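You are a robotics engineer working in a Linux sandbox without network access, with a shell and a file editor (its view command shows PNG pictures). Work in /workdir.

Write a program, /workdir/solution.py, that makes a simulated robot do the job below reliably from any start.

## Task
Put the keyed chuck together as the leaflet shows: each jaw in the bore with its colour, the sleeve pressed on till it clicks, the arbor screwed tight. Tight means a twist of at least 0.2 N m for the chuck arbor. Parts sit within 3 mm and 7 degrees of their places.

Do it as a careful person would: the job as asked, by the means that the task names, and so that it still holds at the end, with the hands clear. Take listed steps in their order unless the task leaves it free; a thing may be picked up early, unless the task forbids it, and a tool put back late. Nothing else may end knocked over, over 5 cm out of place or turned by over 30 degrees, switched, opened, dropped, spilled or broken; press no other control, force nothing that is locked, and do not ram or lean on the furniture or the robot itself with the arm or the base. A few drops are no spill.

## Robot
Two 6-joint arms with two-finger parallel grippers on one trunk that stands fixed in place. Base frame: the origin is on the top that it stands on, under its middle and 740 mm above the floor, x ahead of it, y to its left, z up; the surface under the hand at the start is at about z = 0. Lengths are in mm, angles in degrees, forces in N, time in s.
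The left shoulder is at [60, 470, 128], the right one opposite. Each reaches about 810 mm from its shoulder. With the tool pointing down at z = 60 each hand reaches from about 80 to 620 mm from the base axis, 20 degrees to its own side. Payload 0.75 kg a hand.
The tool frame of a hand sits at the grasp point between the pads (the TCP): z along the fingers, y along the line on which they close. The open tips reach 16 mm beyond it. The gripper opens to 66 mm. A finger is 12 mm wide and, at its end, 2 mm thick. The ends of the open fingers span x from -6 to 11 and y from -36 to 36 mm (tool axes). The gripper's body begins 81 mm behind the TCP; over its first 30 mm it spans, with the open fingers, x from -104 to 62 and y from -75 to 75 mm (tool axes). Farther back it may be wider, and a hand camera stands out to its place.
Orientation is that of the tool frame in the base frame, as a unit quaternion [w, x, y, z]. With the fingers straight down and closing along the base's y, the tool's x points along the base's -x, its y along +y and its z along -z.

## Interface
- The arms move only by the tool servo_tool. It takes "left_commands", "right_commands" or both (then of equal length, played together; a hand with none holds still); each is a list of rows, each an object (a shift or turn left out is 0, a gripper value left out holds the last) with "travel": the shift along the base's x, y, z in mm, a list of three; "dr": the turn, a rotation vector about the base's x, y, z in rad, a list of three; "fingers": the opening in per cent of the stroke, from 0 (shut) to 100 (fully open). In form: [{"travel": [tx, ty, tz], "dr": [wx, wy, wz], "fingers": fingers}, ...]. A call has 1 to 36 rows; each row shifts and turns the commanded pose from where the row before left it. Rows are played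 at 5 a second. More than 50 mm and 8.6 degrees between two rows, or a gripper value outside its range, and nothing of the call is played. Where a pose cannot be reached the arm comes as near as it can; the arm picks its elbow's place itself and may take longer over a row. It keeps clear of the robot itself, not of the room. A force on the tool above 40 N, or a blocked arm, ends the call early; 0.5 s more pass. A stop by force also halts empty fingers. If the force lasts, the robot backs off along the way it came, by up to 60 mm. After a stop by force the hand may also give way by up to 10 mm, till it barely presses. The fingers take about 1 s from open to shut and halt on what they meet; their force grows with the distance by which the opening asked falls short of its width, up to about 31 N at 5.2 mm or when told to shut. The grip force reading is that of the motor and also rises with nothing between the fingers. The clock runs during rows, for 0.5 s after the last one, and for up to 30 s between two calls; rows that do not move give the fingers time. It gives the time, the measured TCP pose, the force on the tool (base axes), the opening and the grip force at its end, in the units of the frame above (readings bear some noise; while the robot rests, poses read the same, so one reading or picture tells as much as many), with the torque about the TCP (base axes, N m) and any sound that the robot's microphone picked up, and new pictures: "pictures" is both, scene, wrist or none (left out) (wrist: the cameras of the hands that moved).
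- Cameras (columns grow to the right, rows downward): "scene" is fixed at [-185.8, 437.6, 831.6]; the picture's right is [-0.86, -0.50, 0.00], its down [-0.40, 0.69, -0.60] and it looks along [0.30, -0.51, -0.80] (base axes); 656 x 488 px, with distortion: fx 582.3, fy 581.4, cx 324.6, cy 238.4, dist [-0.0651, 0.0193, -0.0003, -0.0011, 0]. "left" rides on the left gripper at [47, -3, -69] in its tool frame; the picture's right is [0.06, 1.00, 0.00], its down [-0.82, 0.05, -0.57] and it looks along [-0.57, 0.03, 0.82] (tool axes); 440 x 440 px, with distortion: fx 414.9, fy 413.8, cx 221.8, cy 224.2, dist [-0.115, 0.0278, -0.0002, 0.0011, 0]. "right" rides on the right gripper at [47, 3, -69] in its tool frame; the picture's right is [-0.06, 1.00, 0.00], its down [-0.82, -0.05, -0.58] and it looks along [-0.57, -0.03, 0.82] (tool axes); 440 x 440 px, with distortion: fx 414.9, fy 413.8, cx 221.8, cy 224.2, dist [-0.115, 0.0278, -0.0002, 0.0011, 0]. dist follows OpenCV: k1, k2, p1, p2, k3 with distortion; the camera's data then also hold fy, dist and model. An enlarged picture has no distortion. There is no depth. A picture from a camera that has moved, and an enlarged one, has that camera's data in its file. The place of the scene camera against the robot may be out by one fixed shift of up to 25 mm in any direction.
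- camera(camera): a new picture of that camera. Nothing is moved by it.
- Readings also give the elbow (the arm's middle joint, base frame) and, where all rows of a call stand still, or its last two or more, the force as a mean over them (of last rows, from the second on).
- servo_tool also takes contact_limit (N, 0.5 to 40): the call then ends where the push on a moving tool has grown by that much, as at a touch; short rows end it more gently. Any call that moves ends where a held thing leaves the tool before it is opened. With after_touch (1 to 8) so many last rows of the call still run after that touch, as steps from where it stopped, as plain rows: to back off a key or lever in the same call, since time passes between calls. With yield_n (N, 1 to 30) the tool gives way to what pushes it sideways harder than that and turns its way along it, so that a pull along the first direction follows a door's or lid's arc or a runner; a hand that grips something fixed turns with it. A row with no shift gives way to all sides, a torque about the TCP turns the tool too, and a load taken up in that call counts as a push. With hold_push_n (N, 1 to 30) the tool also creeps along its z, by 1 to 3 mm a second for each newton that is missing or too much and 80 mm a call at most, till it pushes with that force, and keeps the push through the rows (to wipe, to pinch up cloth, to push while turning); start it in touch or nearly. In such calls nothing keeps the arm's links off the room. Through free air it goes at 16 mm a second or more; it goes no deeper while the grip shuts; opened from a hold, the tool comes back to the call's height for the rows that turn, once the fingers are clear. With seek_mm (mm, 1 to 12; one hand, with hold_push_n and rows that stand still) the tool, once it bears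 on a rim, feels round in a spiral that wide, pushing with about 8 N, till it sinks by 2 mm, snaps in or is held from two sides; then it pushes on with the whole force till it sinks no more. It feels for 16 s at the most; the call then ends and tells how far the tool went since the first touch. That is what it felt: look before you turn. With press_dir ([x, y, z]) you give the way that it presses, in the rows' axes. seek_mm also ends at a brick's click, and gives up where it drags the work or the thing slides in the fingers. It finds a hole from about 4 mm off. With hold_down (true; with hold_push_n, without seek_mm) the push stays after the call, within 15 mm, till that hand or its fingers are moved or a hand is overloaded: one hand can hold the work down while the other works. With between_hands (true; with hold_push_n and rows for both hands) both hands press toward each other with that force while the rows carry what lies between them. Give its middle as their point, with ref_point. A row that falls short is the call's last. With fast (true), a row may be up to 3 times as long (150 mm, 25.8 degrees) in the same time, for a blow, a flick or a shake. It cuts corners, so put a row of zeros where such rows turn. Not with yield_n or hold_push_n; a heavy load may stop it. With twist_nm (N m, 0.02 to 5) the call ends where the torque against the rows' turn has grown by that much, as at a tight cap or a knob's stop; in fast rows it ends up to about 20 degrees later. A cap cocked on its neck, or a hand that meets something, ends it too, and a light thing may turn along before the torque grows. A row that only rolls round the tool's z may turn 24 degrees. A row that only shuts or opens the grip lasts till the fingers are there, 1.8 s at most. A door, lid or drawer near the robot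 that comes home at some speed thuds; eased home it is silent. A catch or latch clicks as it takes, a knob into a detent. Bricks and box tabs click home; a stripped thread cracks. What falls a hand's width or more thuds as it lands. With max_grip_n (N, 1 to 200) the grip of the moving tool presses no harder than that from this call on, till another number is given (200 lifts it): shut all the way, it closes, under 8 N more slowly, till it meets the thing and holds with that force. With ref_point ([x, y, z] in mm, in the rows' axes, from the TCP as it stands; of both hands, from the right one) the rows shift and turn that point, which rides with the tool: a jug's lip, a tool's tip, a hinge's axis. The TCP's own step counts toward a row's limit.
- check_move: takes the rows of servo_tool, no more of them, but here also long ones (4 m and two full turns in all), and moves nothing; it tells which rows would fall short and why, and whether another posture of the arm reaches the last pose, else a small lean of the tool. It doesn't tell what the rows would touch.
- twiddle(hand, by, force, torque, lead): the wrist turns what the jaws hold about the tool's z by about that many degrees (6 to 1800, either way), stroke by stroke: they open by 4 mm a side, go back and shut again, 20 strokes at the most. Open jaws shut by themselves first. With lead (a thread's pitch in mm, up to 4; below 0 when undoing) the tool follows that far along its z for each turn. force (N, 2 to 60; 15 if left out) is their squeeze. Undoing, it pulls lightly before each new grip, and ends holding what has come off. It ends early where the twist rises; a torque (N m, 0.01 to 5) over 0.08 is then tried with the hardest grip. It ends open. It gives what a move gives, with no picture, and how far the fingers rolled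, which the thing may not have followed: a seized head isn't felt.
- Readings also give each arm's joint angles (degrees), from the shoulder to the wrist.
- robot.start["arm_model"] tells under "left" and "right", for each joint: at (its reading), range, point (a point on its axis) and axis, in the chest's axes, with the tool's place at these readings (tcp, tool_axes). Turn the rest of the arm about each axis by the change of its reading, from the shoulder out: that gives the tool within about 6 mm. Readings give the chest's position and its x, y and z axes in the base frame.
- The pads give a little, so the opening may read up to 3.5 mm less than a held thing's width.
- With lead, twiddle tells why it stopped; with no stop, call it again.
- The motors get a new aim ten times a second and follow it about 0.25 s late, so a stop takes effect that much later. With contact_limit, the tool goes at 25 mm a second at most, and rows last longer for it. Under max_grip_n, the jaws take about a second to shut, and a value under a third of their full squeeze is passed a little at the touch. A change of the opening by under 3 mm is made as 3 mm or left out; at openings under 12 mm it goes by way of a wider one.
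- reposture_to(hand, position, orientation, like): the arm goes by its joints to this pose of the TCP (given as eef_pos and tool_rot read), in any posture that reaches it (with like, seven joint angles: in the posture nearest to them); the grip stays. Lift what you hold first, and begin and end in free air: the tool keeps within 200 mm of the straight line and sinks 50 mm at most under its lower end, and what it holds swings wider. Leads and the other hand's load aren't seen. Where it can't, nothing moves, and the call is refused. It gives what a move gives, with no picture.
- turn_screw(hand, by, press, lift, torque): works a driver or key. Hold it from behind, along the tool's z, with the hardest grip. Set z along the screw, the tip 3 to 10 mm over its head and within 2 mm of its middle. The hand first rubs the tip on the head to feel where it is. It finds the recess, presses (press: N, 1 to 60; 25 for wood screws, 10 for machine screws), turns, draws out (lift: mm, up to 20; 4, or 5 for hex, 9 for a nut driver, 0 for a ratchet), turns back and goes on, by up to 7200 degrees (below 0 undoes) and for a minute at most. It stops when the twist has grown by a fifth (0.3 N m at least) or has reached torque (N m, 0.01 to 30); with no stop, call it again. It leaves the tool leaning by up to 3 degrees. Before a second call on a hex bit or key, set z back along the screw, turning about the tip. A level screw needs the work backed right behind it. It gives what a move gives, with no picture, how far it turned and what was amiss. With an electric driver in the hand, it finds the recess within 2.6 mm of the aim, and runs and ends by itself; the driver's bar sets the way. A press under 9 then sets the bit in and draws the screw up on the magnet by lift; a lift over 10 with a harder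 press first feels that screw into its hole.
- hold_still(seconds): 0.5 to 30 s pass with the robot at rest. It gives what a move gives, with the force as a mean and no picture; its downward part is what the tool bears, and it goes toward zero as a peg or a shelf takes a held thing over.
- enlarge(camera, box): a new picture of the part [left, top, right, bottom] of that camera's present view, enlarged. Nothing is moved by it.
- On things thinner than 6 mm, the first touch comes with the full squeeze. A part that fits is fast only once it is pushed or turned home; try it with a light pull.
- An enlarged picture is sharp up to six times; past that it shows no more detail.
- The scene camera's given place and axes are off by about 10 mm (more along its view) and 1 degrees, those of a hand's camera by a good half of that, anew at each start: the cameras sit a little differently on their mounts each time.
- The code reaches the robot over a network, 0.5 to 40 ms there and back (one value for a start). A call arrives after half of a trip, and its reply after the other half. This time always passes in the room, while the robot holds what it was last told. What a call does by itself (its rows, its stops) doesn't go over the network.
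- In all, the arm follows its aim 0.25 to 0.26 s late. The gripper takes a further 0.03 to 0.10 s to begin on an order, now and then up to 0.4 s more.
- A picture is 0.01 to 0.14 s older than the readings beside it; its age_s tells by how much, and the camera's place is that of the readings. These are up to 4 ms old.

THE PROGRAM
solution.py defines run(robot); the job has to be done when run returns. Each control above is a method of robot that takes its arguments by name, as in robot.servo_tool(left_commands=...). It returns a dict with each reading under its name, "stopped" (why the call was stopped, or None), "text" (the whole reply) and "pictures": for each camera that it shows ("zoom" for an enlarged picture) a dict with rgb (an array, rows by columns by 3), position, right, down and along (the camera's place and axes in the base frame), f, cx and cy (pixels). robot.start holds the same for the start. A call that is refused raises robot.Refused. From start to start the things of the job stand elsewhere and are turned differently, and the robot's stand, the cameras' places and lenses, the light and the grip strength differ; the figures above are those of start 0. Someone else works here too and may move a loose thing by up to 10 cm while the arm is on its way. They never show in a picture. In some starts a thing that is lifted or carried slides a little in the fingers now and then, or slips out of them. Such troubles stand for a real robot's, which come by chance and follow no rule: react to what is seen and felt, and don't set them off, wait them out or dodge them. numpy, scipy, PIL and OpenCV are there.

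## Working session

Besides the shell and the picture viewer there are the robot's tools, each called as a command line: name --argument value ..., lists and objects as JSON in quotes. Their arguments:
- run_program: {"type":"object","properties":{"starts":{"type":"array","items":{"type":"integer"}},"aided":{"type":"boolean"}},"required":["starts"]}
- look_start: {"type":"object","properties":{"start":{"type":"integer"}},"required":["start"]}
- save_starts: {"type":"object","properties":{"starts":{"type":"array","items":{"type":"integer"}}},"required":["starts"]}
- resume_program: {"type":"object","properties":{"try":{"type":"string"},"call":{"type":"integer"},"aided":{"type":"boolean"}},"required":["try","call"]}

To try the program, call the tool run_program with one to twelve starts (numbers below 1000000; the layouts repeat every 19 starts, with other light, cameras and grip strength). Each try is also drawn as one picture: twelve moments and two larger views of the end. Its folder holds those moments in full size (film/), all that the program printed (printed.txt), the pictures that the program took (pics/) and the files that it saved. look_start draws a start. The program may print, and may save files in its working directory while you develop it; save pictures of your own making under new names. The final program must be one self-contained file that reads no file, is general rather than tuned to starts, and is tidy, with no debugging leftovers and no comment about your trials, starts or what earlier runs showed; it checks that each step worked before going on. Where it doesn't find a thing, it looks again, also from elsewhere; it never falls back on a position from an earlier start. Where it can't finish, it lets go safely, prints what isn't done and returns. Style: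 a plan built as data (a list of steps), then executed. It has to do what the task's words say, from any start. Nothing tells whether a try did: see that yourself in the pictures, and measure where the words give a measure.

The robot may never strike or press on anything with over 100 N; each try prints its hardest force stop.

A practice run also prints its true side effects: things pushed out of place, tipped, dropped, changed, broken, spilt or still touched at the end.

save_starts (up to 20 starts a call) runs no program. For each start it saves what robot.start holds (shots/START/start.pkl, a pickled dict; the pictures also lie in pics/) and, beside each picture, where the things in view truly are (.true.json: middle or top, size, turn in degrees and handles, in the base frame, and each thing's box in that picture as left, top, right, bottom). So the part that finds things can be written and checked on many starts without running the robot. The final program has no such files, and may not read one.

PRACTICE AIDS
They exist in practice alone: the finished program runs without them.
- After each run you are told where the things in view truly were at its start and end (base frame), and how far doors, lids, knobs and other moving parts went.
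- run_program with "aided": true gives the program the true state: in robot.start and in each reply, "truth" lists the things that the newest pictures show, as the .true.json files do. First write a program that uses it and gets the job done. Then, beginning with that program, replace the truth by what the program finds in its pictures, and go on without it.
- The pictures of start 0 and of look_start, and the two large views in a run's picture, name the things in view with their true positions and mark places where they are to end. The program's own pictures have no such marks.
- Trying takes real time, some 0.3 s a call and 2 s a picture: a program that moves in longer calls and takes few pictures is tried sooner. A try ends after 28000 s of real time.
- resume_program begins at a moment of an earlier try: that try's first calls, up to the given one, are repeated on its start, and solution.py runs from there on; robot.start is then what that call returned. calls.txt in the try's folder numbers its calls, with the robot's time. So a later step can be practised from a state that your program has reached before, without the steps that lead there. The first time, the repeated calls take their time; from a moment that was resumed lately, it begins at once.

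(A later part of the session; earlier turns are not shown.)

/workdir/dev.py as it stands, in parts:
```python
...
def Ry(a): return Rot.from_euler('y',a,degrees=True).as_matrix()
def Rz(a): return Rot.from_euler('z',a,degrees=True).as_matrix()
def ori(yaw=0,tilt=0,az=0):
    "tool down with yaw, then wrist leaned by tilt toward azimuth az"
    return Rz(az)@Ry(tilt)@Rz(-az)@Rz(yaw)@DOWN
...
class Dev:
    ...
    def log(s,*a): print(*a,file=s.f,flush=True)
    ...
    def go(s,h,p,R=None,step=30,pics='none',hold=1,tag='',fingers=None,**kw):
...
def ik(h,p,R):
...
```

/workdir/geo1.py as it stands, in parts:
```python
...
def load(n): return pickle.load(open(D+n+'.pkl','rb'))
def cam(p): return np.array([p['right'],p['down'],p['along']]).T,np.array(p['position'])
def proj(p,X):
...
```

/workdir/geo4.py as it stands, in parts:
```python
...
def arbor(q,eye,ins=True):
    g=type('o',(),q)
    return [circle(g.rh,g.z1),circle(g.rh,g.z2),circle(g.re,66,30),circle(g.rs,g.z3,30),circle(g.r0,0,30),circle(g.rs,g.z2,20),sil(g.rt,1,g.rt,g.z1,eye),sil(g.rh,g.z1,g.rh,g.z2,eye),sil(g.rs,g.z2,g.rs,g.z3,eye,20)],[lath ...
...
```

```bash
mkdir -p /workdir/src && cd /workdir
cat > src/a_base.py <<'EOF'
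"""Assembles the keyed chuck: jaws, split nut halves, sleeve, back ring and arbor.

Poses are 4 x 4 matrices, lengths are in mm and angles in degrees unless a name says otherwise.
"""
import itertools

import cv2
import numpy as np
from scipy.optimize import least_squares
from scipy.spatial.transform import Rotation

# ---------------------------------------------------------------- rigid motions

X, Y, Z = np.eye(3)
inv = np.linalg.inv
norm = np.linalg.norm


def unit(v):
    return v / (norm(v, axis=-1, keepdims=True) + 1e-12)


def rotation(vector):
    """Rotation matrix of a rotation vector in rad."""
    return cv2.Rodrigues(np.array(vector, float))[0]


def rotvec(matrix):
    return Rotation.from_matrix(matrix[:3, :3]).as_rotvec()


def frame(rot=np.eye(3), at=(0, 0, 0)):
    pose = np.eye(4)
    pose[:3, :3], pose[:3, 3] = rot, at
    return pose


def shift(*offset):
    return frame(at=np.ravel(offset))


def turn(axis, degrees, about=(0, 0, 0)):
    rot = rotation(np.radians(degrees) * np.asarray(axis))
    return frame(rot, about - rot @ about)


def motion(step):
    """The pose of a small step: rotation vector in rad, then shift."""
    return frame(rotation(step[:3]), step[3:6])


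def step_of(pose):
    return np.r_[rotvec(pose), pose[:3, 3]]


def apply(pose, points):
    return np.asarray(points, float) @ pose[:3, :3].T + pose[:3, 3]


def angle(a, b):
    return np.degrees(np.arccos(np.clip(np.dot(unit(a), unit(b)), -1, 1)))


def heading(v):
    return np.degrees(np.arctan2(v[1], v[0]))


def wrap(degrees, period=360):
    return (degrees + period / 2) % period - period / 2


def align(a, b):
    """The smallest turn that takes direction a to direction b."""
    axis = np.cross(a, b)
    return turn(unit(axis) if norm(axis) > 1e-9 else unit(np.cross(a, (1, 2, 3))), angle(a, b))


def blend(a, b, share):
    return frame(rotation(share * rotvec(b @ inv(a))) @ a[:3, :3], a[:3, 3] + share * (b[:3, 3] - a[:3, 3]))


def gap(a, b):
    """Distance and angle between two poses."""
    return norm(a[:3, 3] - b[:3, 3]), np.degrees(norm(rotvec(a @ inv(b))))
EOF
cat > src/b_shapes.py <<'EOF'


# ---------------------------------------------------------------- shapes


def circle(radius, z, centre=(0, 0), span=360, pitch=2.2):
    count = max(12, int(np.radians(span) * radius / pitch))
    a = np.radians((np.arange(count) + .5) / count * span - span / 2)
    return np.c_[centre[0] + radius * np.cos(a), centre[1] + radius * np.sin(a), 0 * a + z, -np.sin(a), np.cos(a), 0 * a]


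def line(a, b, pitch=2.2):
    a, b = np.array(a, float), np.array(b, float)
    count = max(2, int(norm(b - a) / pitch))
    return np.c_[a + (np.arange(count)[:, None] + .5) / count * (b - a), np.tile(unit(b - a), (count, 1))]


def polygon(corners, pitch=2.2):
    return np.vstack([line(corners[i - 1], corners[i], pitch) for i in range(len(corners))])


def rectangle(x0, x1, y0, y1, z, pitch=2.2):
    return polygon([(x0, y0, z), (x1, y0, z), (x1, y1, z), (x0, y1, z)], pitch)


def placed(pose, curve):
    return np.c_[apply(pose, curve[:, :3]), curve[:, 3:] @ pose[:3, :3].T]


class Lathe:
    """A solid turned about z from a closed (radius, z) profile; with `cut`, only its part at x > cut."""

    def __init__(self, profile, cut=None):
        self.profile, self.cut = np.array(profile, float), cut
        self.low = np.array([0, self.profile[:, 1].min()]) - 3
        size = np.int32((self.profile.max(0) + 3 - self.low) * 10)
        mask = np.zeros(size[::-1], np.uint8)
        for side in (1, -1):
            cv2.fillPoly(mask, [np.int32(np.round((self.profile * (side, 1) - self.low) * 10))], 1)
        self.field = (cv2.distanceTransform(1 - mask, cv2.DIST_L2, 5) - cv2.distanceTransform(mask, cv2.DIST_L2, 5)) / 10

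    def distance(self, p):
        r = (np.hypot(p[..., 0], p[..., 1]) - self.low[0]) * 10
        z = (p[..., 2] - self.low[1]) * 10
        rows, columns = self.field.shape
        i, j = np.clip(z, 0, rows - 1), np.minimum(r, columns - 1)
        d = self.field[i.astype(int), j.astype(int)]
        d = np.maximum(d, np.hypot(z - i, r - j) / 10 + np.minimum(d, 3))
        return d if self.cut is None else np.maximum(d, self.cut - p[..., 0])


class Block:
    def __init__(self, x0, x1, y0, y1, z0, z1):
        self.low, self.high = np.array([x0, y0, z0], float), np.array([x1, y1, z1], float)

    def distance(self, p):
        d = np.maximum(self.low - p, p - self.high)
        return norm(np.maximum(d, 0), axis=-1) + np.minimum(d.max(-1), 0)


class Shape:
    """Edges to be matched in pictures, round walls that give outlines, and solids that hide and collide."""

    def __init__(self, curves, walls, solids, middle, reach):
        self.curves, self.walls, self.solids = np.vstack(curves), walls, solids
        self.middle, self.reach = np.array(middle, float), reach

    def distance(self, points):
        return np.min([solid.distance(points) for solid in self.solids], axis=0)

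    def edges(self, eye):
        found = [self.curves]
        for r0, z0, r1, z1 in self.walls:
            facing = (r0 + (r1 - r0) / (z1 - z0) * (eye[2] - z0)) / (np.hypot(*eye[:2]) + 1e-9)
            for side in (1, -1) if abs(facing) < 1 else ():
                a = np.arctan2(eye[1], eye[0]) + side * np.arccos(facing)
                c, s = np.cos(a), np.sin(a)
                if getattr(self.solids[0], 'cut', None) is None or c > .03:
                    found.append(line((r0 * c, r0 * s, z0), (r1 * c, r1 * s, z1), 1.6))
        return np.vstack(found)

    def hides(self, points, eye):
        """Which of the points (own frame) cannot be seen from the eye."""
        way = unit(eye - points)
        along = ((self.middle - points) * way).sum(1)
        half = np.sqrt(np.maximum(self.reach ** 2 - norm(self.middle - points, axis=1) ** 2 + along ** 2, 0))
        t, end = np.maximum(along - half, .4), np.minimum(along + half, norm(eye - points, axis=1))
        hidden = np.zeros(len(points), bool)
        live = np.flatnonzero((half > 0) & (t < end))
        while len(live):
            d = self.distance(points[live] + way[live] * t[live, None])
            hidden[live[d < -.25]] = True
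            t[live] += np.maximum(d + .25, .5)
            live = live[(d >= -.25) & (t[live] < end[live])]
        return hidden


STAND_TOP, COLLAR, SHOULDER, SPIGOT = 18.0, 60.9, 95.4, 100.15
BORE_RADIUS, BORE_LEAN = 13.9, 13.0
BORES = {'red': 90, 'yellow': 210, 'blue': 330}


def body_shape():
    curves = [rectangle(-55, 55, -50, 50, STAND_TOP, 4), circle(24.8, COLLAR), circle(27.95, 55.6), circle(27.95, 52.9, pitch=4),
              circle(12.15, SHOULDER), circle(8, SPIGOT, pitch=1.6), circle(5.2, SPIGOT, pitch=1.2)]
    for azimuth in BORES.values():
        marks = [circle(5.6, STAND_TOP, (39.8, 0), pitch=1.2), rectangle(20.14, 24.66, -3.26, 3.26, COLLAR, 1.2),
                 circle(5.05, COLLAR, (BORE_RADIUS, 0))]
        curves += [placed(turn(Z, azimuth), mark) for mark in marks]
    profile = [(0, 17), (25.35, 17), (25.35, 43.6), (20, 43.6), (20, 52.9), (27.95, 52.9), (27.95, 55.6), (24.8, 55.6),
               (24.8, COLLAR), (7.7, COLLAR), (12.15, 78.9), (12.15, SHOULDER), (8, SHOULDER), (8, SPIGOT), (0, SPIGOT)]
    walls = [(12.15, 78.9, 12.15, SHOULDER), (7.7, COLLAR, 12.15, 78.9), (25.35, STAND_TOP, 25.35, 43.6)]
    return Shape(curves, walls, [Lathe(profile), Block(-55, 55, -50, 50, 0, STAND_TOP)], (0, 0, 25), 80)


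BODY = body_shape()
EOF
cat > src/c_vision.py <<'EOF'


# ---------------------------------------------------------------- pictures


def sample(image, uv):
    uv = np.asarray(uv, np.float32)
    flat = uv.reshape(-1, uv.shape[-2], 2)
    out = cv2.remap(image, flat[..., 0], flat[..., 1], cv2.INTER_LINEAR, borderMode=cv2.BORDER_REPLICATE)
    return out.reshape(uv.shape[:-1] + image.shape[2:])


class View:
    """One picture with its lens. Poses given to it are in the camera's frame."""

    def __init__(self, picture):
        self.rgb = np.asarray(picture['rgb'])
        self.size = np.array(self.rgb.shape[1::-1])
        self.focal = np.array([picture['f'], picture.get('fy', picture['f'])])
        self.centre = np.array([picture['cx'], picture['cy']])
        self.dist = np.array(picture.get('dist', [0] * 5), float)
        self.tone = cv2.GaussianBlur(np.log(self.rgb.astype(np.float32) + 25), (0, 0), .7)
        self.covers = []

    def project(self, points):
        x = np.clip(points[..., :2] / np.maximum(points[..., 2:], 1), -1.5, 1.5)
        k1, k2, p1, p2, _ = self.dist
        a, b = x[..., :1], x[..., 1:]
        r2 = a * a + b * b
        x = x * (1 + k1 * r2 + k2 * r2 ** 2) + np.concatenate(
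            [2 * p1 * a * b + p2 * (r2 + 2 * a * a), p1 * (r2 + 2 * b * b) + 2 * p2 * a * b], -1)
        return x * self.focal + self.centre

    def rays(self, uv):
        plain = (np.reshape(uv, (-1, 1, 2)) - self.centre) / self.focal
        x = cv2.undistortPoints(plain, np.eye(3), self.dist).reshape(-1, 2)
        return unit(np.c_[x, np.ones(len(x))])

    def holds(self, uv, margin=3):
        return ((uv > margin) & (uv < self.size - 1 - margin)).all(-1)

    def outline(self, shape, pose, covers=()):
        """The shape's edges that this picture should show; covers are (shape, pose) pairs in front."""
        edges = shape.edges(inv(pose)[:3, 3])
        edges = edges[self.holds(self.project(apply(pose, edges[:, :3])))]
        for other, where in [(shape, pose), *covers, *self.covers]:
            back = inv(where)
            edges = edges[~other.hides(apply(back @ pose, edges[:, :3]), back[:3, 3])]
        return edges

    def normals(self, edges, pose):
        edges = placed(pose, edges)
        uv = self.project(edges[:, :3])
        along = unit(self.project(edges[:, :3] + .01 * edges[:, 3:]) - uv)
        return uv, np.c_[-along[:, 1], along[:, 0]]

    def nearest_edges(self, uv, normal, reach):
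        """Offset along each normal to the likeliest edge within reach pixels, and that edge's contrast."""
        steps = np.arange(-reach - 1, reach + 1.01, .5)
        grid = uv[:, None] + normal[:, None] * steps[:, None]
        along = np.c_[normal[:, 1], -normal[:, 0]][:, None]
        tone = sum(sample(self.tone, grid + k * along) for k in (-2, -1, 0, 1, 2)) / 5
        slope = norm(tone[:, 2:] - tone[:, :-2], axis=2)
        a, b, c, steps = slope[:, :-2], slope[:, 1:-1], slope[:, 2:], steps[2:-2]
        merit = np.sqrt(np.minimum(b, .4)) * (b >= a) * (b >= c) * np.exp(-1.5 * (steps / reach) ** 2)
        best = np.arange(len(uv)), merit.argmax(1)
        fine = .25 * (a[best] - c[best]) / np.minimum(a[best] - 2 * b[best] + c[best], -1e-6)
        return steps[best[1]] + np.clip(fine, -.5, .5), b[best] * (merit[best] > 0)

    def pull(self, edges, pose, reach):
        """Normal equations for the step (in the shape's frame) that lays its edges on the picture's."""
        if len(edges) < 4:
            return np.zeros((6, 6)), np.zeros(6), 0
        uv, normal = self.normals(edges, pose)
        offset, contrast = self.nearest_edges(uv, normal, reach)
        points = apply(pose, edges[:, :3])
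        slope = np.stack([((self.project(points + .01 * axis) - uv) * normal).sum(1) / .01 for axis in pose[:3, :3].T], 1)
        jacobian = np.c_[np.cross(edges[:, :3], slope), slope]
        weight = np.clip((contrast - .02) / .04, 0, 1) / (1 + (offset / (reach / 3)) ** 2)
        return jacobian.T * weight @ jacobian, jacobian.T * weight @ offset, weight.sum()

    def facing(self, blur):
        """For eight directions, how clearly an edge runs across it at each pixel (0 to 1)."""
        key = 'facing%g' % blur
        if key not in vars(self):
            tone = cv2.GaussianBlur(self.tone, (0, 0), max(.5, blur / 3))
            gx, gy = (cv2.Sobel(tone, -1, *order) / 8 for order in ((1, 0), (0, 1)))
            maps = []
            for a in np.arange(8) * np.pi / 8:
                across, lengthwise = (norm(gx * np.cos(b) + gy * np.sin(b), axis=2) for b in (a, a + np.pi / 2))
                clear = np.float32(np.clip((across - 1.5 * lengthwise - .004) / (across + .02), 0, 1))
                wide = cv2.dilate(clear, cv2.getStructuringElement(cv2.MORPH_ELLIPSE, (2 * int(blur / 2) + 1,) * 2))
                maps.append(cv2.GaussianBlur(wide, (0, 0), max(.4, blur / 3)))
            vars(self)[key] = np.array(maps) - np.mean(maps, 0) * .7
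        return vars(self)[key]

    def slide(self, shape, pose, pixels, covers=(), scales=(1,), blur=3):
        """The pose, swung about the camera and moved along the view, whose edges fit best."""
        edges = self.outline(shape, pose, covers)
        maps = np.pad(self.facing(blur), ((0, 0), (pixels,) * 2, (pixels,) * 2))
        middle, best = apply(pose, shape.middle), (-np.inf, pose)
        for scale in scales:
            trial = shift(middle * (scale - 1)) @ pose
            uv, normal = self.normals(edges, trial)
            inside = self.holds(uv, 0)
            score = np.zeros((2 * pixels + 1,) * 2, np.float32)
            for (u, v), k in zip(np.int32(uv[inside] + .5), direction_bins(normal[inside])):
                score += maps[k, v:v + 2 * pixels + 1, u:u + 2 * pixels + 1]
            if score.max() > best[0]:
                move = np.array(np.unravel_index(score.argmax(), score.shape))[::-1] - pixels
                way = self.rays(self.project(middle) + move)[0]
                best = score.max(), shift((way - unit(middle)) * norm(middle) * scale) @ trial
        return best[1]

    def agreement(self, edges, pose):
        """The share of the edges that the picture shows just where the pose puts them."""
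        if len(edges) < 8:
            return 0.
        offset, contrast = self.nearest_edges(*self.normals(edges, pose), 3)
        return np.mean(np.clip((contrast - .02) / .03, 0, 1) * np.exp(-(offset / 1.2) ** 2))


def direction_bins(normal):
    return np.int32(np.round(np.arctan2(normal[..., 1], normal[..., 0]) / (np.pi / 8))) % 8


def fit(views, shape, pose, spread, covers=(), reaches=(8, 5, 3, 3, 2, 2)):
    """Refines a pose in the camera's frame; spread is its prior doubt (degrees, mm) about the shape's middle.

    Returns the pose, the information matrix that the pictures give and the share of edges that agree.
    """
    to_middle = np.eye(6)
    to_middle[3:, :3] = np.cross(shape.middle, np.eye(3))
    spread = np.r_[np.radians(spread[0]) * np.ones(3), spread[1] * np.ones(3)]
    prior, start = to_middle.T / spread ** 2 @ to_middle, pose
    for i, reach in enumerate(reaches):
        if i % 3 == 0:
            outlines = [view.outline(shape, pose, covers) for view in views]
        for _ in range(3):
            terms = [view.pull(edges, pose, reach) for view, edges in zip(views, outlines)]
            information, push = (sum(term[k] for term in terms) / (reach * 1.0) ** 2 for k in (0, 1))
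            pose = pose @ motion(np.linalg.solve(information + prior, push - prior @ step_of(inv(start) @ pose)))
    counts = [len(edges) for edges in outlines]
    share = np.dot([view.agreement(edges, pose) for view, edges in zip(views, outlines)], counts) / max(sum(counts), 1)
    return pose, information, share
EOF
cat > build.py <<'EOF'
import glob,sys
src=''.join(open(f).read() for f in sorted(glob.glob('/workdir/src/[a-z]_*.py')))
open('/workdir/lib.py','w').write(src)
if len(sys.argv)>1: open('/workdir/solution.py','w').write(src)
EOF
cat > tools.py <<'EOF'
import pickle,glob,time,os,sys
from lib import *
np.set_printoptions(suppress=True,precision=2,linewidth=200)
def Rq(q): return Rotation.from_quat([q[1],q[2],q[3],q[0]]).as_matrix()
def campose(p): return frame(np.array([p['right'],p['down'],p['along']]).T,p['position'])
def load(f): return pickle.load(open(f,'rb'))
def overlay(view,items,sc=1.,im=None):
    im=cv2.resize(view.rgb,None,fx=sc,fy=sc,interpolation=cv2.INTER_CUBIC) if im is None else im
    for i,(shape,pose) in enumerate(items):
        e=view.outline(shape,pose,[x for x in items if x[1] is not pose])
        for u in (view.project(apply(pose,e[:,:3]))+.5)*sc-.5: cv2.circle(im,tuple(np.int32(u*16)),12,[(0,255,0),(255,0,255),(0,255,255),(255,0,0)][i%4],-1,cv2.LINE_AA,4)
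    return im
def label(im,t):
    cv2.putText(im,t,(3,14),0,.45,(0,0,0),3);cv2.putText(im,t,(3,14),0,.45,(255,255,255),1);return im
def sheet(ims,cols,fn='/workdir/tmp/a.png'):
    h=max(i.shape[0] for i in ims);w=max(i.shape[1] for i in ims)
    W=np.zeros((h*((len(ims)+cols-1)//cols),w*cols,3),np.uint8)
    for i,m in enumerate(ims): W[i//cols*h:,i%cols*w:][:m.shape[0],:m.shape[1]]=m
    cv2.imwrite(fn,W[...,::-1])
EOF
python build.py; cat > an1.py <<'EOF'
from tools import *
out={}
for run in sys.argv[1:]:
  for h in('left','right'):
    res=[];ims=[]
    for f in sorted(glob.glob(f'runs/{run}/{h}_b*.pkl'))+[f'runs/{run}/{h}_s2.pkl']:
        d=load(f);v=View(d['pic']);t=[t for t in d['truth'] if 'body' in t['name']][0]
        if not res and h=='left':print(t)
        Tw=shift(*t['centre'][:2],0)@turn(Z,t['yaw_deg'] if 'yaw_deg' in t else t['yaw'])
        T=inv(campose(d['pic']))@Tw;t0=time.time()
        T=v.slide(BODY,T,70,scales=np.arange(.88,1.08,.02))
        T,H,s=fit([v],BODY,T,(6,15),reaches=(10,8,6,4,3,2,2))
        res.append(dict(f=f,T=T,H=H,s=s,r=d['r'],Tw=Tw,cam=campose(d['pic'])));ims.append(label(overlay(v,[(BODY,T)]),f'{f[-9:-4]} {s:.2f}'))
    print(run,h,np.array([r['s'] for r in res]),time.time()-t0);out[run,h]=res
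    o=np.argsort([r['s'] for r in res]);sheet([ims[i] for i in o[:6]],3,f'tmp/{h}.png')
pickle.dump(out,open('tmp/an1.pkl','wb'))
EOF
python an1.py 011_start0 011_start12
```

```text
{'name': 'chuck body on its stand', 'centre': [135.0, 22.0, 50.0], 'size': [110.0, 100.0, 100.0], 'yaw': 128.0, 'tilt': 0, 'foot_top_z': [0.0, 101.0]}
011_start0 left [0.74 0.76 0.72 0.78 0.77 0.76 0.76 0.77 0.8  0.78 0.79 0.76 0.75 0.74 0.75 0.75 0.76 0.78 0.76 0.77 0.76 0.76 0.78 0.78 0.78 0.79 0.75 0.77 0.75 0.75 0.74 0.76 0.77 0.79 0.75 0.78 0.77 0.77 0.77
 0.77 0.78] 0.2978520393371582
011_start0 right [0.86 0.85 0.84 0.84 0.85 0.85 0.85 0.85 0.8  0.8  0.82 0.85 0.82 0.82 0.81 0.81 0.85 0.87 0.81 0.88 0.85 0.85 0.85 0.84 0.8  0.85 0.82 0.85 0.84 0.84 0.83 0.84 0.87 0.81 0.81 0.84 0.82 0.81 0.81
 0.81 0.82] 0.2928125858306885
{'name': 'chuck body on its stand', 'centre': [188.0, 10.0, 50.0], 'size': [110.0, 100.0, 100.0], 'yaw': -9.0, 'tilt': 0, 'foot_top_z': [0.0, 101.0]}
011_start12 left [0.74 0.77 0.77 0.77 0.76 0.76 0.78 0.76 0.74 0.79 0.79 0.8  0.52 0.82 0.82 0.81 0.77 0.75 0.8  0.53 0.76 0.76 0.77 0.75 0.76 0.8  0.79 0.79 0.77 0.79 0.78 0.78 0.78 0.74 0.75 0.75 0.82 0.82 0.83
 0.81 0.84] 0.2725365161895752
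011_start12 right [0.79 0.75 0.81 0.81 0.75 0.81 0.77 0.75 0.78 0.82 0.8  0.82 0.79 0.79 0.78 0.78 0.81 0.77 0.77 0.78 0.81 0.82 0.82 0.81 0.76 0.77 0.81 0.77 0.77 0.79 0.78 0.79 0.79 0.83 0.82 0.81 0.41 0.42 0.47
 0.42 0.83] 0.2514066696166992
```

```bash
cd /workdir && cat > an2.py <<'EOF'
from tools import *
D=load('tmp/an1.pkl')
d=load('runs/011_start0/left_b00.pkl');print({k:v for k,v in d['pic'].items() if k!='rgb'});print(d['r']['text'])
am=load('shots/0/start.pkl')['arm_model'];print(am['right'])
def chain(h,q):
    s=1 if h=='right' else -1
    T=shift(60,-470*s,128)@turn(Z,s*q[0]);F=[(T,Z*s)]
    T=T@turn(Y,q[1]);F.append((T,Y))
    T=T@shift(60,0,300)@turn(Y,q[2]);F.append((T,Y))
    T=T@shift(0,0,300)@turn(Z,s*q[3]);F.append((T,Z*s))
    T=T@turn(Y,q[4]);F.append((T,Y))
    T=T@turn(Z,s*q[5]);F.append((T,Z*s))
    return T@shift(0,0,199.7),F
for (run,h),res in D.items():
    e=[]
    for r in res:
        q=np.delete(r['r'][h+'_joint angles'],2);T=frame(Rq(r['r'][h+'_tool_rot']),r['r'][h+'_eef_pos'])
        e.append(np.r_[gap(chain(h,q)[0],T),step_of(inv(T)@r['cam'])])
    print(np.mean(e,0),np.std(e,0))
EOF
python an2.py
```

```text
{'position': array([105.3,  52.5, 228. ]), 'right': array([ 0.24,  0.97, -0.05]), 'down': array([ 0.94, -0.22,  0.26]), 'along': array([ 0.24, -0.11, -0.96]), 'f': 414.9, 'cx': 221.8, 'cy': 224.2, 'fy': 413.8, 'dist': array([-0.12,  0.03, -0.  ,  0.  ,  0.  ]), 'model': 'radial', 'age_s': 0.107}
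clock: 10.8
left_eef_pos: [124.7, 43.1, 146.2]
left_tool_rot: [-0.172, 0.152, 0.973, -0.009]
left_contact_force: [4.5, -12.8, 0.1]
left_mean force: [4.81, -13.48, 0.43]
left_ft_torque: [0.07, 0.17, -0.02]
left_width: 65.9
left_grip_force: 0.1
left_joint angles: [73.0, 20.0, 0.0, 80.7, 18.3, 87.5, 53.1]
left_elbow: [106.2, 317.8, 389.9]
right_eef_pos: [230.0, -300.4, 271.1]
right_tool_rot: [-0.003, -0.001, 1.0, -0.001]
right_contact_force: [3.8, 4.4, 2.5]
right_mean force: [3.46, 4.06, 2.82]
right_ft_torque: [-0.1, -0.01, -0.01]
right_width: 65.9
right_grip_force: 0.1
right_joint angles: [44.8, -21.7, 0.0, 103.7, 0.1, 98.4, 44.6]
right_elbow: [20.1, -509.1, 428.9]
left joints allow a turn about the tool's z of: [220.0, -120.0]
chest position: [0.0, -0.0, 128.0]
chest axes: [[1.0, 0.0, 0.0], [0.0, 1.0, 0.0], [0.0, 0.0, 1.0]]
{'at': [50.14, 6.63, 0.0, 71.5, 0.03, 102.67, 49.75], 'range': [[-175.0, 175.0], [-104.0, 70.0], [0.0, 0.0], [2.0, 178.0], [-175.0, 175.0], [-105.0, 126.0], [-175.0, 175.0]], 'point': [[60.0, -470.0, -48.0], [60.0, -470.0, 0.0], [60.0, -470.0, 0.0], [120.1, -398.0, 291.2], [245.6, -247.8, 332.3], [308.3, -172.7, 352.9], [307.3, -173.7, 248.1]], 'axis': [[0.0, 0.0, 1.0], [-0.7676, 0.6409, 0.0], [0.0, 0.0, 0.0], [-0.7676, 0.6409, 0.0], [0.6272, 0.7512, 0.2057], [-0.7677, 0.6408, 0.0005], [-0.0093, -0.0103, -0.9999]], 'slides': [False, False, False, False, False, False, False], 'tcp': [306.5, -174.7, 153.1], 'tool_axes': [[-0.9999, -0.006, 0.0086], [-0.0061, 0.9999, -0.0103], [-0.0085, -0.0103, -0.9999]]}
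[  0.56   0.11  -0.49  -0.46   1.46  47.25  -2.98 -70.07] [0.18 0.05 0.   0.   0.   0.3  0.27 0.16]
[  0.55   0.12  -0.47  -0.5    1.57  47.54   3.19 -69.47] [0.17 0.06 0.   0.   0.   0.38 0.36 0.19]
[  0.55   0.11  -0.49  -0.46   1.46  47.37  -3.2  -69.77] [0.18 0.05 0.   0.   0.   0.37 0.3  0.14]
[  0.6    0.11  -0.47  -0.5    1.57  46.98   2.74 -69.57] [0.2  0.05 0.   0.   0.   0.34 0.33 0.16]
```

```bash
cd /workdir && cat > an3.py <<'EOF'
from tools import *
D=load('tmp/an1.pkl')
def chain(h,q):
    s=1 if h=='right' else -1
    T=shift(60,-470*s,128)@turn(Z,s*q[0]);F=[(T,Z*s)]
    T=T@turn(Y,q[1]);F.append((T,Y))
    T=T@shift(60,0,300)@turn(Y,q[2]);F.append((T,Y))
    T=T@shift(0,0,300)@turn(Z,s*q[3]);F.append((T,Z*s))
    T=T@turn(Y,q[4]);F.append((T,Y))
    T=T@turn(Z,s*q[5]);F.append((T,Z*s))
    return T@shift(0,0,199.7),F
def tau(h,q):
    T,F=chain(h,q)
    M=[(1.0,apply(F[1][0],[15,0,190]),1),(.5,apply(F[2][0],[0,0,100]),2),(.5,apply(F[2][0],[0,0,260]),3),(.4,apply(F[4][0],[0,0,40]),4),(.7,apply(T,[-10,0,-90]),5)]
    return np.array([sum(np.cross(p-Fj[:3,3],[0,0,-9.81*m/1000])@(Fj[:3,:3]@a) for m,p,k in M if k>=j) for j,(Fj,a) in enumerate(F)])
def run(key,use,show=False):
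    run,h=key;res=[r for r in D[key] if r['s']>.7]
    Q=[np.delete(r['r'][h+'_joint angles'],2) for r in res];TA=[tau(h,q) for q in Q]
    TT=[frame(Rq(r['r'][h+'_tool_rot']),r['r'][h+'_eef_pos']) for r in res]
    M0=inv(TT[0])@res[0]['cam'];C0=[inv(chain(h,q)[0]) for q in Q]
    def f(x,pr=True):
        o=[];x=x.reshape(-1,6)
        for r,q,t,T,c0 in zip(res,Q,TA,TT,C0):
            dq=x[0]+x[3]*t+x[5]*(q-Q[0])/57
            C=motion(x[4]*[.0175,.0175,.0175,1,1,1])@chain(h,q+dq)[0]@c0@r['cam']@motion(x[1]*[.0175,.0175,.0175,1,1,1])
            W=r['Tw']@shift(x[2][0],x[2][1],0)@turn(Z,x[2][2])
            e=step_of(inv(W@shift(0,0,60))@C@r['T']@shift(0,0,60));o.append(np.r_[np.degrees(e[:3]),e[3:]])
        if not pr: return np.array(o)
        S=np.array([[3]*6,[1,1,1,8,8,8],[.4]*6,[1]*6,[.5,.5,.5,3,3,3],[1]*6])*np.array([1 if u else 1e-4 for u in use])[:,None]
        return np.r_[(np.array(o)/[.3,.3,.3,.7,.7,.7]).ravel(),(x/S).ravel()]
    x=least_squares(f,np.zeros(36),max_nfev=6,x_scale='jac').x;e=f(x,False)
    print(key,use,e.std(0))
    if show:
        print(x.reshape(-1,6));print('tau',np.mean(TA,0),np.std(TA,0))
        if show>1:
            for r,a,q in zip(res,e,Q): print(r['f'][-9:-4],a,q)
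if __name__=='__main__':
  for k in D:
    run(k,[1,1,1,0,0,0],1);run(k,[1,1,1,1,0,0],1);run(k,[1,1,1,1,1,1],2 if k==('011_start0','right') else 0)
EOF
python an3.py
```

```text
('011_start0', 'left') [1, 1, 1, 0, 0, 0] [0.19 0.39 0.3  1.7  0.89 0.8 ]
[[-0.06  0.02 -0.02 -0.4  -0.02 -0.18]
 [-0.01 -0.15  0.17 -1.39  1.14 -0.13]
 [ 0.57  0.36  0.29 -0.   -0.   -0.  ]
 [ 0.    0.   -0.    0.    0.    0.  ]
 [ 0.   -0.   -0.    0.   -0.    0.  ]
 [ 0.    0.    0.   -0.   -0.    0.  ]]
tau [ 0.    8.06  4.84 -0.22 -0.07  0.01] [0.   1.18 0.12 0.1  0.12 0.01]
('011_start0', 'left') [1, 1, 1, 1, 0, 0] [0.21 0.36 0.27 1.45 0.75 0.66]
[[-0.03  0.   -0.03 -0.3  -0.   -0.2 ]
 [ 0.01 -0.19  0.12 -1.43  0.99 -0.12]
 [ 0.51  0.12  0.25 -0.   -0.   -0.  ]
 [ 0.    0.   -0.01  1.18  0.36 -0.11]
 [ 0.   -0.   -0.    0.   -0.    0.  ]
 [-0.    0.    0.    0.   -0.    0.  ]]
tau [ 0.    8.06  4.84 -0.22 -0.07  0.01] [0.   1.18 0.12 0.1  0.12 0.01]
('011_start0', 'left') [1, 1, 1, 1, 1, 1] [0.21 0.34 0.23 1.29 0.81 0.66]
('011_start0', 'right') [1, 1, 1, 0, 0, 0] [0.09 0.19 0.14 1.46 2.12 1.25]
[[ 0.04  0.09 -0.04 -0.05 -0.25 -0.01]
 [-0.19 -0.1  -0.26 -0.05  0.93  1.98]
 [-1.15  0.73 -0.03  0.   -0.    0.  ]
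 [ 0.    0.   -0.    0.    0.    0.  ]
 [-0.   -0.    0.   -0.    0.   -0.  ]
 [ 0.    0.    0.   -0.   -0.    0.  ]]
tau [ 0.    9.11  4.88 -0.28 -0.07  0.02] [0.   1.27 0.11 0.14 0.1  0.01]
('011_start0', 'right') [1, 1, 1, 1, 0, 0] [0.13 0.17 0.12 1.47 2.13 1.15]
[[ 0.05  0.08 -0.05 -0.03 -0.23 -0.02]
 [-0.19 -0.09 -0.25  0.01  0.92  1.86]
 [-1.13  0.63 -0.03  0.   -0.    0.  ]
 [-0.    0.01 -0.01  0.24  0.87 -0.11]
 [-0.   -0.    0.   -0.    0.   -0.  ]
 [ 0.    0.    0.   -0.   -0.    0.  ]]
tau [ 0.    9.11  4.88 -0.28 -0.07  0.02] [0.   1.27 0.11 0.14 0.1  0.01]
('011_start0', 'right') [1, 1, 1, 1, 1, 1] [0.12 0.16 0.1  1.56 2.19 1.09]
[[ 0.04  0.06 -0.04 -0.05 -0.18 -0.  ]
 [-0.19 -0.08 -0.23  0.09  0.86  1.57]
 [-0.82  0.42  0.02 -0.    0.    0.  ]
 [-0.    0.01 -0.01  0.28  0.57  0.02]
 [-0.09 -0.09  0.21 -0.19  1.   -0.88]
 [ 0.06  0.2  -0.01 -0.06 -0.32  0.02]]
tau [ 0.    9.11  4.88 -0.28 -0.07  0.02] [0.   1.27 0.11 0.14 0.1  0.01]
t_b00 [ 1.19 -0.44  0.07 -0.8   3.06  2.65] [67.   9.8 99.4 35.6 71.5 26.1]
t_b01 [ 0.91 -0.52  0.07 -0.28  2.59  3.04] [62.2 13.9 89.7 34.7 84.  14.3]
t_b02 [ 1.12 -0.33  0.15 -2.12 -0.29  0.85] [ 69.2  33.5  53.6   8.2 105.3 -50.1]
t_b03 [ 1.03 -0.26 -0.04 -4.32  0.49  0.52] [ 71.8  19.7  82.8  14.2  79.4 -39.3]
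t_b04 [ 0.85 -0.72  0.05 -2.08  0.12  2.48] [ 57.3  23.9  76.5  29.2  93.3 -34.8]
b04r0 [ 0.86 -0.73  0.   -2.24 -0.03  2.68] [ 57.2  25.4  76.   29.2  93.5 -34.1]
b04r1 [ 0.9  -0.63  0.04 -2.11  0.2   2.43] [ 57.2  24.2  76.1  29.2  93.5 -34.1]
b04r2 [ 0.87 -0.67  0.01 -2.07  0.09  2.69] [ 57.4  24.7  76.2  29.3  93.3 -34.1]
t_b05 [ 1.1  -0.12  0.21 -3.44  0.6   0.53] [ 74.2  28.9  66.9  10.4  95.8 -25.8]
t_b06 [ 1.23 -0.25 -0.2  -3.5   3.04 -1.2 ] [ 72.2  -2.9 113.4  23.3  58.3  -4.5]
t_b07 [ 1.11 -0.37  0.14 -2.3   0.83  0.47] [ 68.4  18.4  76.5   8.7  85.6 -52.1]
t_b08 [ 0.67 -0.8  -0.12 -1.51 -0.79  4.25] [ 52.6  16.   93.9  37.5  87.5 -21.7]
t_b09 [ 1.02 -0.41 -0.01 -1.13 -0.8   1.35] [ 69.6  17.   75.5   0.9  90.3 -67.9]
b09r0 [ 1.01 -0.4  -0.02 -0.84 -0.74  1.22] [ 69.5  17.   75.4   0.9  90.3 -68.3]
b09r1 [ 0.96 -0.39 -0.03 -0.88 -0.54  1.13] [ 69.4  16.   75.4   0.9  90.3 -68.4]
b09r2 [ 1.04 -0.38  0.01 -0.72 -0.72  0.96] [ 69.6  16.6  75.5   0.9  89.8 -67.9]
t_b10 [ 1.07 -0.33  0.19 -0.44 -2.37  0.63] [ 68.9  28.7  59.    5.8  96.8 -91.8]
t_b11 [ 1.09 -0.45  0.14 -2.    2.16  1.09] [ 66.7   2.2  98.1  16.4  79.3 -20.8]
t_b12 [ 0.99 -0.38 -0.01 -2.47  0.12  1.55] [ 71.   21.   77.3   5.3  87.4 -44.6]
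t_b13 [ 1.01 -0.52  0.12 -0.37 -3.74  0.7 ] [  71.3   40.6   46.1    5.4   99.  -113. ]
t_b14 [ 0.96 -0.54  0.12  0.51 -3.32  0.69] [  70.7   38.7   45.8    5.1   97.  -117.5]
b14r0 [ 1.04 -0.52  0.14  0.39 -3.07  0.64] [  70.6   38.6   45.6    5.1   96.9 -117.5]
b14r1 [ 1.03 -0.53  0.18  0.39 -2.91  0.83] [  70.6   37.9   45.6    5.1   97.  -117.9]
b14r2 [ 0.9  -0.31  0.24  0.18 -2.63  0.23] [  70.7   38.2   45.8    5.1   96.4 -117.5]
t_b15 [ 1.04 -0.23  0.19 -1.95  2.    0.24] [ 72.2  19.   70.9   2.8  93.  -41. ]
t_b16 [ 1.   -0.36  0.11 -2.64  2.48  1.18] [73.8 25.2 69.1 14.8 96.9  0.4]
t_b17 [ 1.08 -0.18  0.27 -2.45  1.74  0.75] [ 71.3  29.1  63.   14.5 101.1 -14.9]
t_b18 [ 1.31 -0.27  0.03 -2.13  5.05 -0.04] [73.6  7.8 94.2 16.6 73.1 16. ]
t_b19 [ 0.95 -0.49  0.07 -2.33 -1.27  1.07] [ 66.7  21.4  75.8  14.1  91.2 -57.1]
b19r0 [ 0.95 -0.45  0.02 -2.34 -1.48  1.16] [ 66.5  22.9  75.1  14.   91.6 -57.1]
b19r1 [ 1.04 -0.41  0.19 -2.31 -1.18  0.73] [ 66.6  21.6  75.4  13.9  91.5 -57.4]
b19r2 [ 0.94 -0.48  0.   -2.37 -1.52  1.33] [ 66.7  22.1  75.5  13.9  90.8 -57.1]
t_b20 [ 1.19 -0.34  0.12 -2.07  3.22  0.31] [ 69.    2.8  97.5  14.3  76.8 -13.8]
t_b21 [ 1.06 -0.42  0.19  1.59  2.71  1.99] [ 66.   33.5  53.4  35.6 107.3  56.5]
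t_b22 [ 1.09 -0.69  0.13 -0.34  3.44  1.71] [ 63.8  -4.4 110.9  31.6  68.8   0.5]
t_b23 [ 0.84 -0.85 -0.02 -1.95 -1.3   3.43] [ 54.4  27.7  76.2  32.5  98.2 -33.2]
t_b24 [ 0.9  -0.5   0.1  -0.28  2.37  2.65] [67.3 25.  70.5 28.  99.4 26.7]
b24r0 [ 0.88 -0.52  0.08 -0.22  2.58  2.99] [ 67.3  25.4  69.6  28.  100.   27.1]
b24r1 [ 0.9  -0.52  0.08 -0.07  2.93  2.79] [ 67.4  24.3  69.3  28.  100.1  27.1]
b24r2 [ 1.   -0.47  0.17 -0.12  2.56  2.4 ] [67.4 25.  69.7 28.  99.5 27.1]
ht_s2 [ 1.06 -0.42  0.3   4.73  3.18  0.99] [ 64.8  27.   51.9  34.  113.2  75.8]
('011_start12', 'left') [1, 1, 1, 0, 0, 0] [0.53 0.45 0.55 3.05 2.66 3.99]
[[-0.15  0.01  0.02 -0.33  0.04  0.23]
 [ 0.01  0.3   0.18  1.24  0.09 -0.49]
 [-1.07 -0.89  0.11 -0.    0.   -0.  ]
 [-0.    0.    0.    0.    0.    0.  ]
 [ 0.   -0.    0.    0.    0.    0.  ]
 [-0.   -0.    0.    0.   -0.    0.  ]]
tau [ 0.    8.83  4.89 -0.22 -0.06  0.01] [0.   1.21 0.14 0.12 0.13 0.01]
('011_start12', 'left') [1, 1, 1, 1, 0, 0] [0.48 0.5  0.52 3.23 2.37 3.71]
[[-0.13  0.    0.02 -0.29  0.03  0.21]
 [ 0.01  0.27  0.16  1.13  0.09 -0.47]
 [-0.95 -0.79  0.1   0.    0.    0.  ]
 [ 0.   -0.    0.    1.03  0.17  1.32]
 [ 0.   -0.    0.    0.    0.    0.  ]
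 [-0.   -0.    0.    0.   -0.    0.  ]]
tau [ 0.    8.83  4.89 -0.22 -0.06  0.01] [0.   1.21 0.14 0.12 0.13 0.01]
('011_start12', 'left') [1, 1, 1, 1, 1, 1] [0.5  0.41 0.49 2.85 2.71 3.77]
('011_start12', 'right') [1, 1, 1, 0, 0, 0] [0.66 0.4  0.84 3.37 2.94 3.36]
[[-0.06  0.14  0.11 -0.36  0.01 -0.18]
 [ 0.2  -0.14 -0.51 -0.63 -0.56  0.81]
 [-0.76  0.18 -0.51  0.    0.   -0.  ]
 [ 0.    0.    0.    0.   -0.   -0.  ]
 [-0.    0.    0.    0.   -0.   -0.  ]
 [-0.    0.   -0.    0.    0.    0.  ]]
tau [ 0.    9.33  4.87 -0.24 -0.06  0.01] [0.   1.37 0.11 0.12 0.12 0.01]
('011_start12', 'right') [1, 1, 1, 1, 0, 0] [0.63 0.38 0.8  3.19 2.79 3.11]
[[-0.04  0.11  0.08 -0.3   0.01 -0.18]
 [ 0.17 -0.12 -0.46 -0.52 -0.45  0.66]
 [-0.64  0.11 -0.45 -0.   -0.    0.  ]
 [-0.    0.01  0.02  1.03 -0.02 -1.01]
 [-0.    0.    0.    0.   -0.   -0.  ]
 [-0.    0.   -0.    0.    0.    0.  ]]
tau [ 0.    9.33  4.87 -0.24 -0.06  0.01] [0.   1.37 0.11 0.12 0.12 0.01]
('011_start12', 'right') [1, 1, 1, 1, 1, 1] [0.58 0.38 0.82 3.16 2.73 3.33]
```

```bash
cd /workdir && sed -i "s/max_nfev=6,x_scale='jac'/method='lm',max_nfev=300/; s/2 if k==('011_start0','right') else 0/1/; s/;print('tau',np.mean(TA,0),np.std(TA,0))//; s/print(x.reshape(-1,6))/print(x.reshape(-1,6)[np.array(use)>0])/" an3.py && python an3.py
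```

```text
('011_start0', 'left') [1, 1, 1, 0, 0, 0] [0.09 0.18 0.19 0.37 0.39 0.68]
[[ 0.51  0.4  -0.21 -1.56 -0.1   0.12]
 [-0.07 -0.53 -0.38 -2.1   3.11 -3.07]
 [ 0.39 -0.19  0.19  0.    0.    0.  ]]
('011_start0', 'left') [1, 1, 1, 1, 0, 0] [0.09 0.16 0.19 0.35 0.37 0.67]
[[ 0.54  0.89  0.26 -1.62 -0.03  0.1 ]
 [-0.13 -0.53 -0.38 -2.08  3.14 -3.33]
 [-0.05  0.05  0.13  0.    0.    0.  ]
 [ 0.   -0.04 -0.13 -0.22  0.14 -0.1 ]]
('011_start0', 'left') [1, 1, 1, 1, 1, 1] [0.09 0.14 0.18 0.33 0.26 0.48]
[[ 0.58 -0.63 -1.14 -1.43  0.25  0.37]
 [-0.13 -0.53 -0.36 -2.12  2.27 -0.82]
 [-0.04  0.04  0.13  0.    0.    0.  ]
 [ 0.    0.18 -0.01  0.15  0.02  0.05]
 [ 0.1  -0.04 -0.01  0.35  2.91  1.14]
 [ 0.23 -0.79  1.    0.34  0.37  0.13]]
('011_start0', 'right') [1, 1, 1, 0, 0, 0] [0.08 0.1  0.08 0.46 0.3  0.6 ]
[[ 0.68  0.   -0.05 -1.23 -0.81 -0.22]
 [-0.29 -0.14 -0.    1.26  2.78  4.88]
 [-0.23  0.17  0.46  0.    0.    0.  ]]
('011_start0', 'right') [1, 1, 1, 1, 0, 0] [0.08 0.08 0.08 0.43 0.29 0.57]
[[ 0.64  0.16  0.36 -1.12 -0.66 -0.12]
 [-0.26 -0.09 -0.02  1.26  2.29  5.66]
 [-0.09  0.03  0.41  0.    0.    0.  ]
 [ 0.   -0.02 -0.12  0.36  0.43  0.23]]
('011_start0', 'right') [1, 1, 1, 1, 1, 1] [0.08 0.08 0.09 0.17 0.16 0.37]
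[[ 0.52 -1.15 -0.83 -1.04 -0.7  -0.2 ]
 [-0.3  -0.09 -0.07  1.36  1.31  8.95]
 [-0.01 -0.02  0.19  0.    0.    0.  ]
 [ 0.    0.09  0.16  0.74  0.54  0.01]
 [-0.36  0.34 -0.31 -1.39 -0.4   0.22]
 [ 0.66  0.26  1.03  0.47  0.83  0.04]]
('011_start12', 'left') [1, 1, 1, 0, 0, 0] [0.1  0.14 0.09 0.23 0.23 0.72]
[[ 1.28  0.53 -0.37 -3.81  0.29  1.46]
 [ 0.35  0.27  0.02  3.5   4.19 -7.98]
 [-0.54  1.08  0.4   0.    0.    0.  ]]
('011_start12', 'left') [1, 1, 1, 1, 0, 0] [0.11 0.11 0.08 0.21 0.24 0.56]
[[ 1.3   1.27 -1.1  -3.82  0.48  1.43]
 [ 0.33  0.25 -0.03  3.52  3.95 -7.75]
 [-0.2   0.33  0.35  0.    0.    0.  ]
 [ 0.   -0.06  0.07  0.1   0.24  0.19]]
('011_start12', 'left') [1, 1, 1, 1, 1, 1] [0.1  0.09 0.08 0.13 0.23 0.34]
[[ 1.16 -0.21 -0.93 -3.5   0.72  1.4 ]
 [ 0.28  0.3  -0.06  3.38  2.52 -4.45]
 [-0.02 -0.01  0.17  0.    0.    0.  ]
 [ 0.    0.06  0.06  0.82  0.42  0.04]
 [ 0.25  0.03 -0.25  0.98  0.23 -0.04]
 [ 0.5   0.21  0.84  0.45  0.44  0.06]]
('011_start12', 'right') [1, 1, 1, 0, 0, 0] [0.13 0.13 0.13 0.33 0.33 0.73]
[[ 1.8   0.86 -0.68 -5.65  0.49 -2.58]
 [ 0.08  0.07 -0.2  -2.92  3.4   1.7 ]
 [-0.13 -1.87  0.54  0.    0.    0.  ]]
('011_start12', 'right') [1, 1, 1, 1, 0, 0] [0.16 0.17 0.13 0.33 0.34 0.5 ]
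[[ 1.88  1.78 -2.22 -5.81  0.55 -2.61]
 [-0.01  0.1  -0.2  -3.03  3.65  0.67]
 [ 0.   -0.76  0.66  0.    0.    0.  ]
 [ 0.   -0.06  0.24 -0.41 -0.13 -0.33]]
('011_start12', 'right') [1, 1, 1, 1, 1, 1] [0.13 0.12 0.15 0.2  0.15 0.3 ]
[[ 1.37 -0.35 -0.65 -5.3   0.62 -2.64]
 [-0.01  0.11 -0.25 -2.82  2.26  4.73]
 [ 0.03 -0.06  0.26  0.    0.    0.  ]
 [ 0.    0.04  0.12  0.84  0.43 -0.32]
 [-0.32  0.07 -0.07 -0.93  3.76 -1.41]
 [ 0.58  0.52  0.8   0.65  0.63  0.  ]]
```

```bash
cd /workdir
cat > solution.py <<'EOF'
import sys; sys.path.insert(0,'/workdir')
from dev import *
def fk(h,q):
    s=1 if h=='right' else -1
    A=Rz(s*q[0]);B=A@Ry(q[1]+q[2]);R=B@Rz(s*q[3])@Ry(q[4])@Rz(s*q[5])
    return np.array([60,-470*s,128])+A@Ry(q[1])@[60,0,300]+B@[0,0,300]+R@[0,0,199.7],R
def run(robot):
    d=Dev(robot); rng=np.random.default_rng(1);L=[]
    for h,sg in(('left',1),('right',-1)):
        d.go(h,[230,sg*300,270],ori(),step=45)
    for h,sg in(('left',1),('right',-1)):
        for p,R in(([170,sg*20,170],ori(-sg*40,25)),([100,sg*250,130],ori(sg*20,25))):
            d.go(h,np.add(p,[0,0,60]),R);d.go(h,p,R);q0=ik(h,p,R);q=q0.copy()
            for i in range(30):
                if i%6==0: s=rng.choice([-1,1],6)
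                q=q+s*rng.uniform(0,1,6)*(1.6 if i%6==0 else .5) if i%6<5 else q
                if i%6==5: s=-np.sign(q-q0)
                if i%12==11:
                    L.append((h,'rest',q.copy(),{k:v for k,v in robot.hold_still(seconds=4).items() if k!='pictures'}));continue
                d.go(h,*fk(h,q),hold=i//6%3);L.append((h,i//6%3,q.copy(),{k:v for k,v in d.r.items() if k!='pictures'}))
        d.go(h,[230,sg*300,270],ori(),step=45)
    pickle.dump(L,open('L.pkl','wb'))
EOF
```

```text
(no output)
```

run_program --starts '[12,0]' --aided true

```text
start 12: the program ran to its end; ended at 160 s after 132 calls; force stops 0; side effects: none; picture: runs/013_start12/film.png
truly, at the start (base frame, mm): chuck body on its stand middle [188.0, 10.0, 50.0], turned -9.0 degrees; red chuck jaw middle [210.0, 253.0, 36.0], turned -83.0 degrees; yellow chuck jaw middle [217.0, 198.0, 36.0], turned -83.0 degrees; blue chuck jaw middle [223.0, 143.0, 36.0], turned -83.0 degrees; split nut half middle [98.0, 167.0, 14.0], turned -23.0 degrees; split nut half middle [131.0, 289.0, 11.0], turned 112.0 degrees; back ring middle [116.0, -224.0, 20.0], turned -92.0 degrees; knurled sleeve middle [175.0, -118.0, 28.0], turned 173.0 degrees; chuck arbor middle [216.0, -288.0, 14.0], turned -97.0 degrees; chuck leaflet middle [401.0, -13.0, 133.0], turned -92.0 degrees; jaw board middle [172.0, 193.0, 16.0], turned -83.0 degrees; sleeve board middle [158.0, -178.0, 13.0], turned -92.0 degrees
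truly, at the end (base frame, mm): chuck body on its stand middle [188.0, 10.0, 50.0], turned -9.0 degrees; red chuck jaw middle [210.0, 253.0, 36.0], turned -83.0 degrees; yellow chuck jaw middle [217.0, 198.0, 36.0], turned -83.0 degrees; blue chuck jaw middle [223.0, 143.0, 36.0], turned -83.0 degrees; split nut half middle [98.0, 167.0, 14.0], turned -23.0 degrees; split nut half middle [131.0, 289.0, 11.0], turned 112.0 degrees; back ring middle [116.0, -224.0, 20.0], turned -92.0 degrees; knurled sleeve middle [175.0, -118.0, 28.0], turned 173.0 degrees; chuck arbor middle [216.0, -288.0, 14.0], turned -97.0 degrees; jaw board middle [172.0, 193.0, 16.0], turned -83.0 degrees; sleeve board middle [158.0, -178.0, 13.0], turned -92.0 degrees; chuck leaflet middle [401.0, -13.0, 133.0], turned -92.0 degrees

start 0: the program ran to its end; ended at 161 s after 132 calls; force stops 0; side effects: none; picture: runs/013_start0/film.png
truly, at the start (base frame, mm): chuck body on its stand middle [135.0, 22.0, 50.0], turned 128.0 degrees; red chuck jaw middle [205.0, 283.0, 36.0], turned -95.0 degrees; yellow chuck jaw middle [200.0, 228.0, 36.0], turned -95.0 degrees; blue chuck jaw middle [194.0, 173.0, 36.0], turned -95.0 degrees; split nut half middle [52.0, 167.0, 14.0], turned 13.0 degrees; split nut half middle [223.0, 325.0, 11.0], turned 131.0 degrees; back ring middle [87.0, -223.0, 20.0], turned -89.0 degrees; knurled sleeve middle [47.0, -125.0, 28.0], turned -100.0 degrees; chuck arbor middle [184.0, -288.0, 16.0], turned -89.0 degrees; chuck leaflet middle [388.0, 28.0, 133.0], turned -94.0 degrees; jaw board middle [155.0, 232.0, 16.0], turned -95.0 degrees; sleeve board middle [126.0, -175.0, 13.0], turned -89.0 degrees
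truly, at the end (base frame, mm): chuck body on its stand middle [135.0, 22.0, 50.0], turned 128.0 degrees; red chuck jaw middle [205.0, 283.0, 36.0], turned -95.0 degrees; yellow chuck jaw middle [200.0, 228.0, 36.0], turned -95.0 degrees; blue chuck jaw middle [194.0, 173.0, 36.0], turned -95.0 degrees; split nut half middle [52.0, 167.0, 14.0], turned 13.0 degrees; split nut half middle [223.0, 325.0, 11.0], turned 131.0 degrees; back ring middle [87.0, -223.0, 20.0], turned -89.0 degrees; knurled sleeve middle [47.0, -125.0, 28.0], turned -100.0 degrees; chuck arbor middle [184.0, -288.0, 16.0], turned -89.0 degrees; jaw board middle [155.0, 232.0, 16.0], turned -95.0 degrees; sleeve board middle [126.0, -175.0, 13.0], turned -89.0 degrees; chuck leaflet middle [388.0, 28.0, 133.0], turned -94.0 degrees
```

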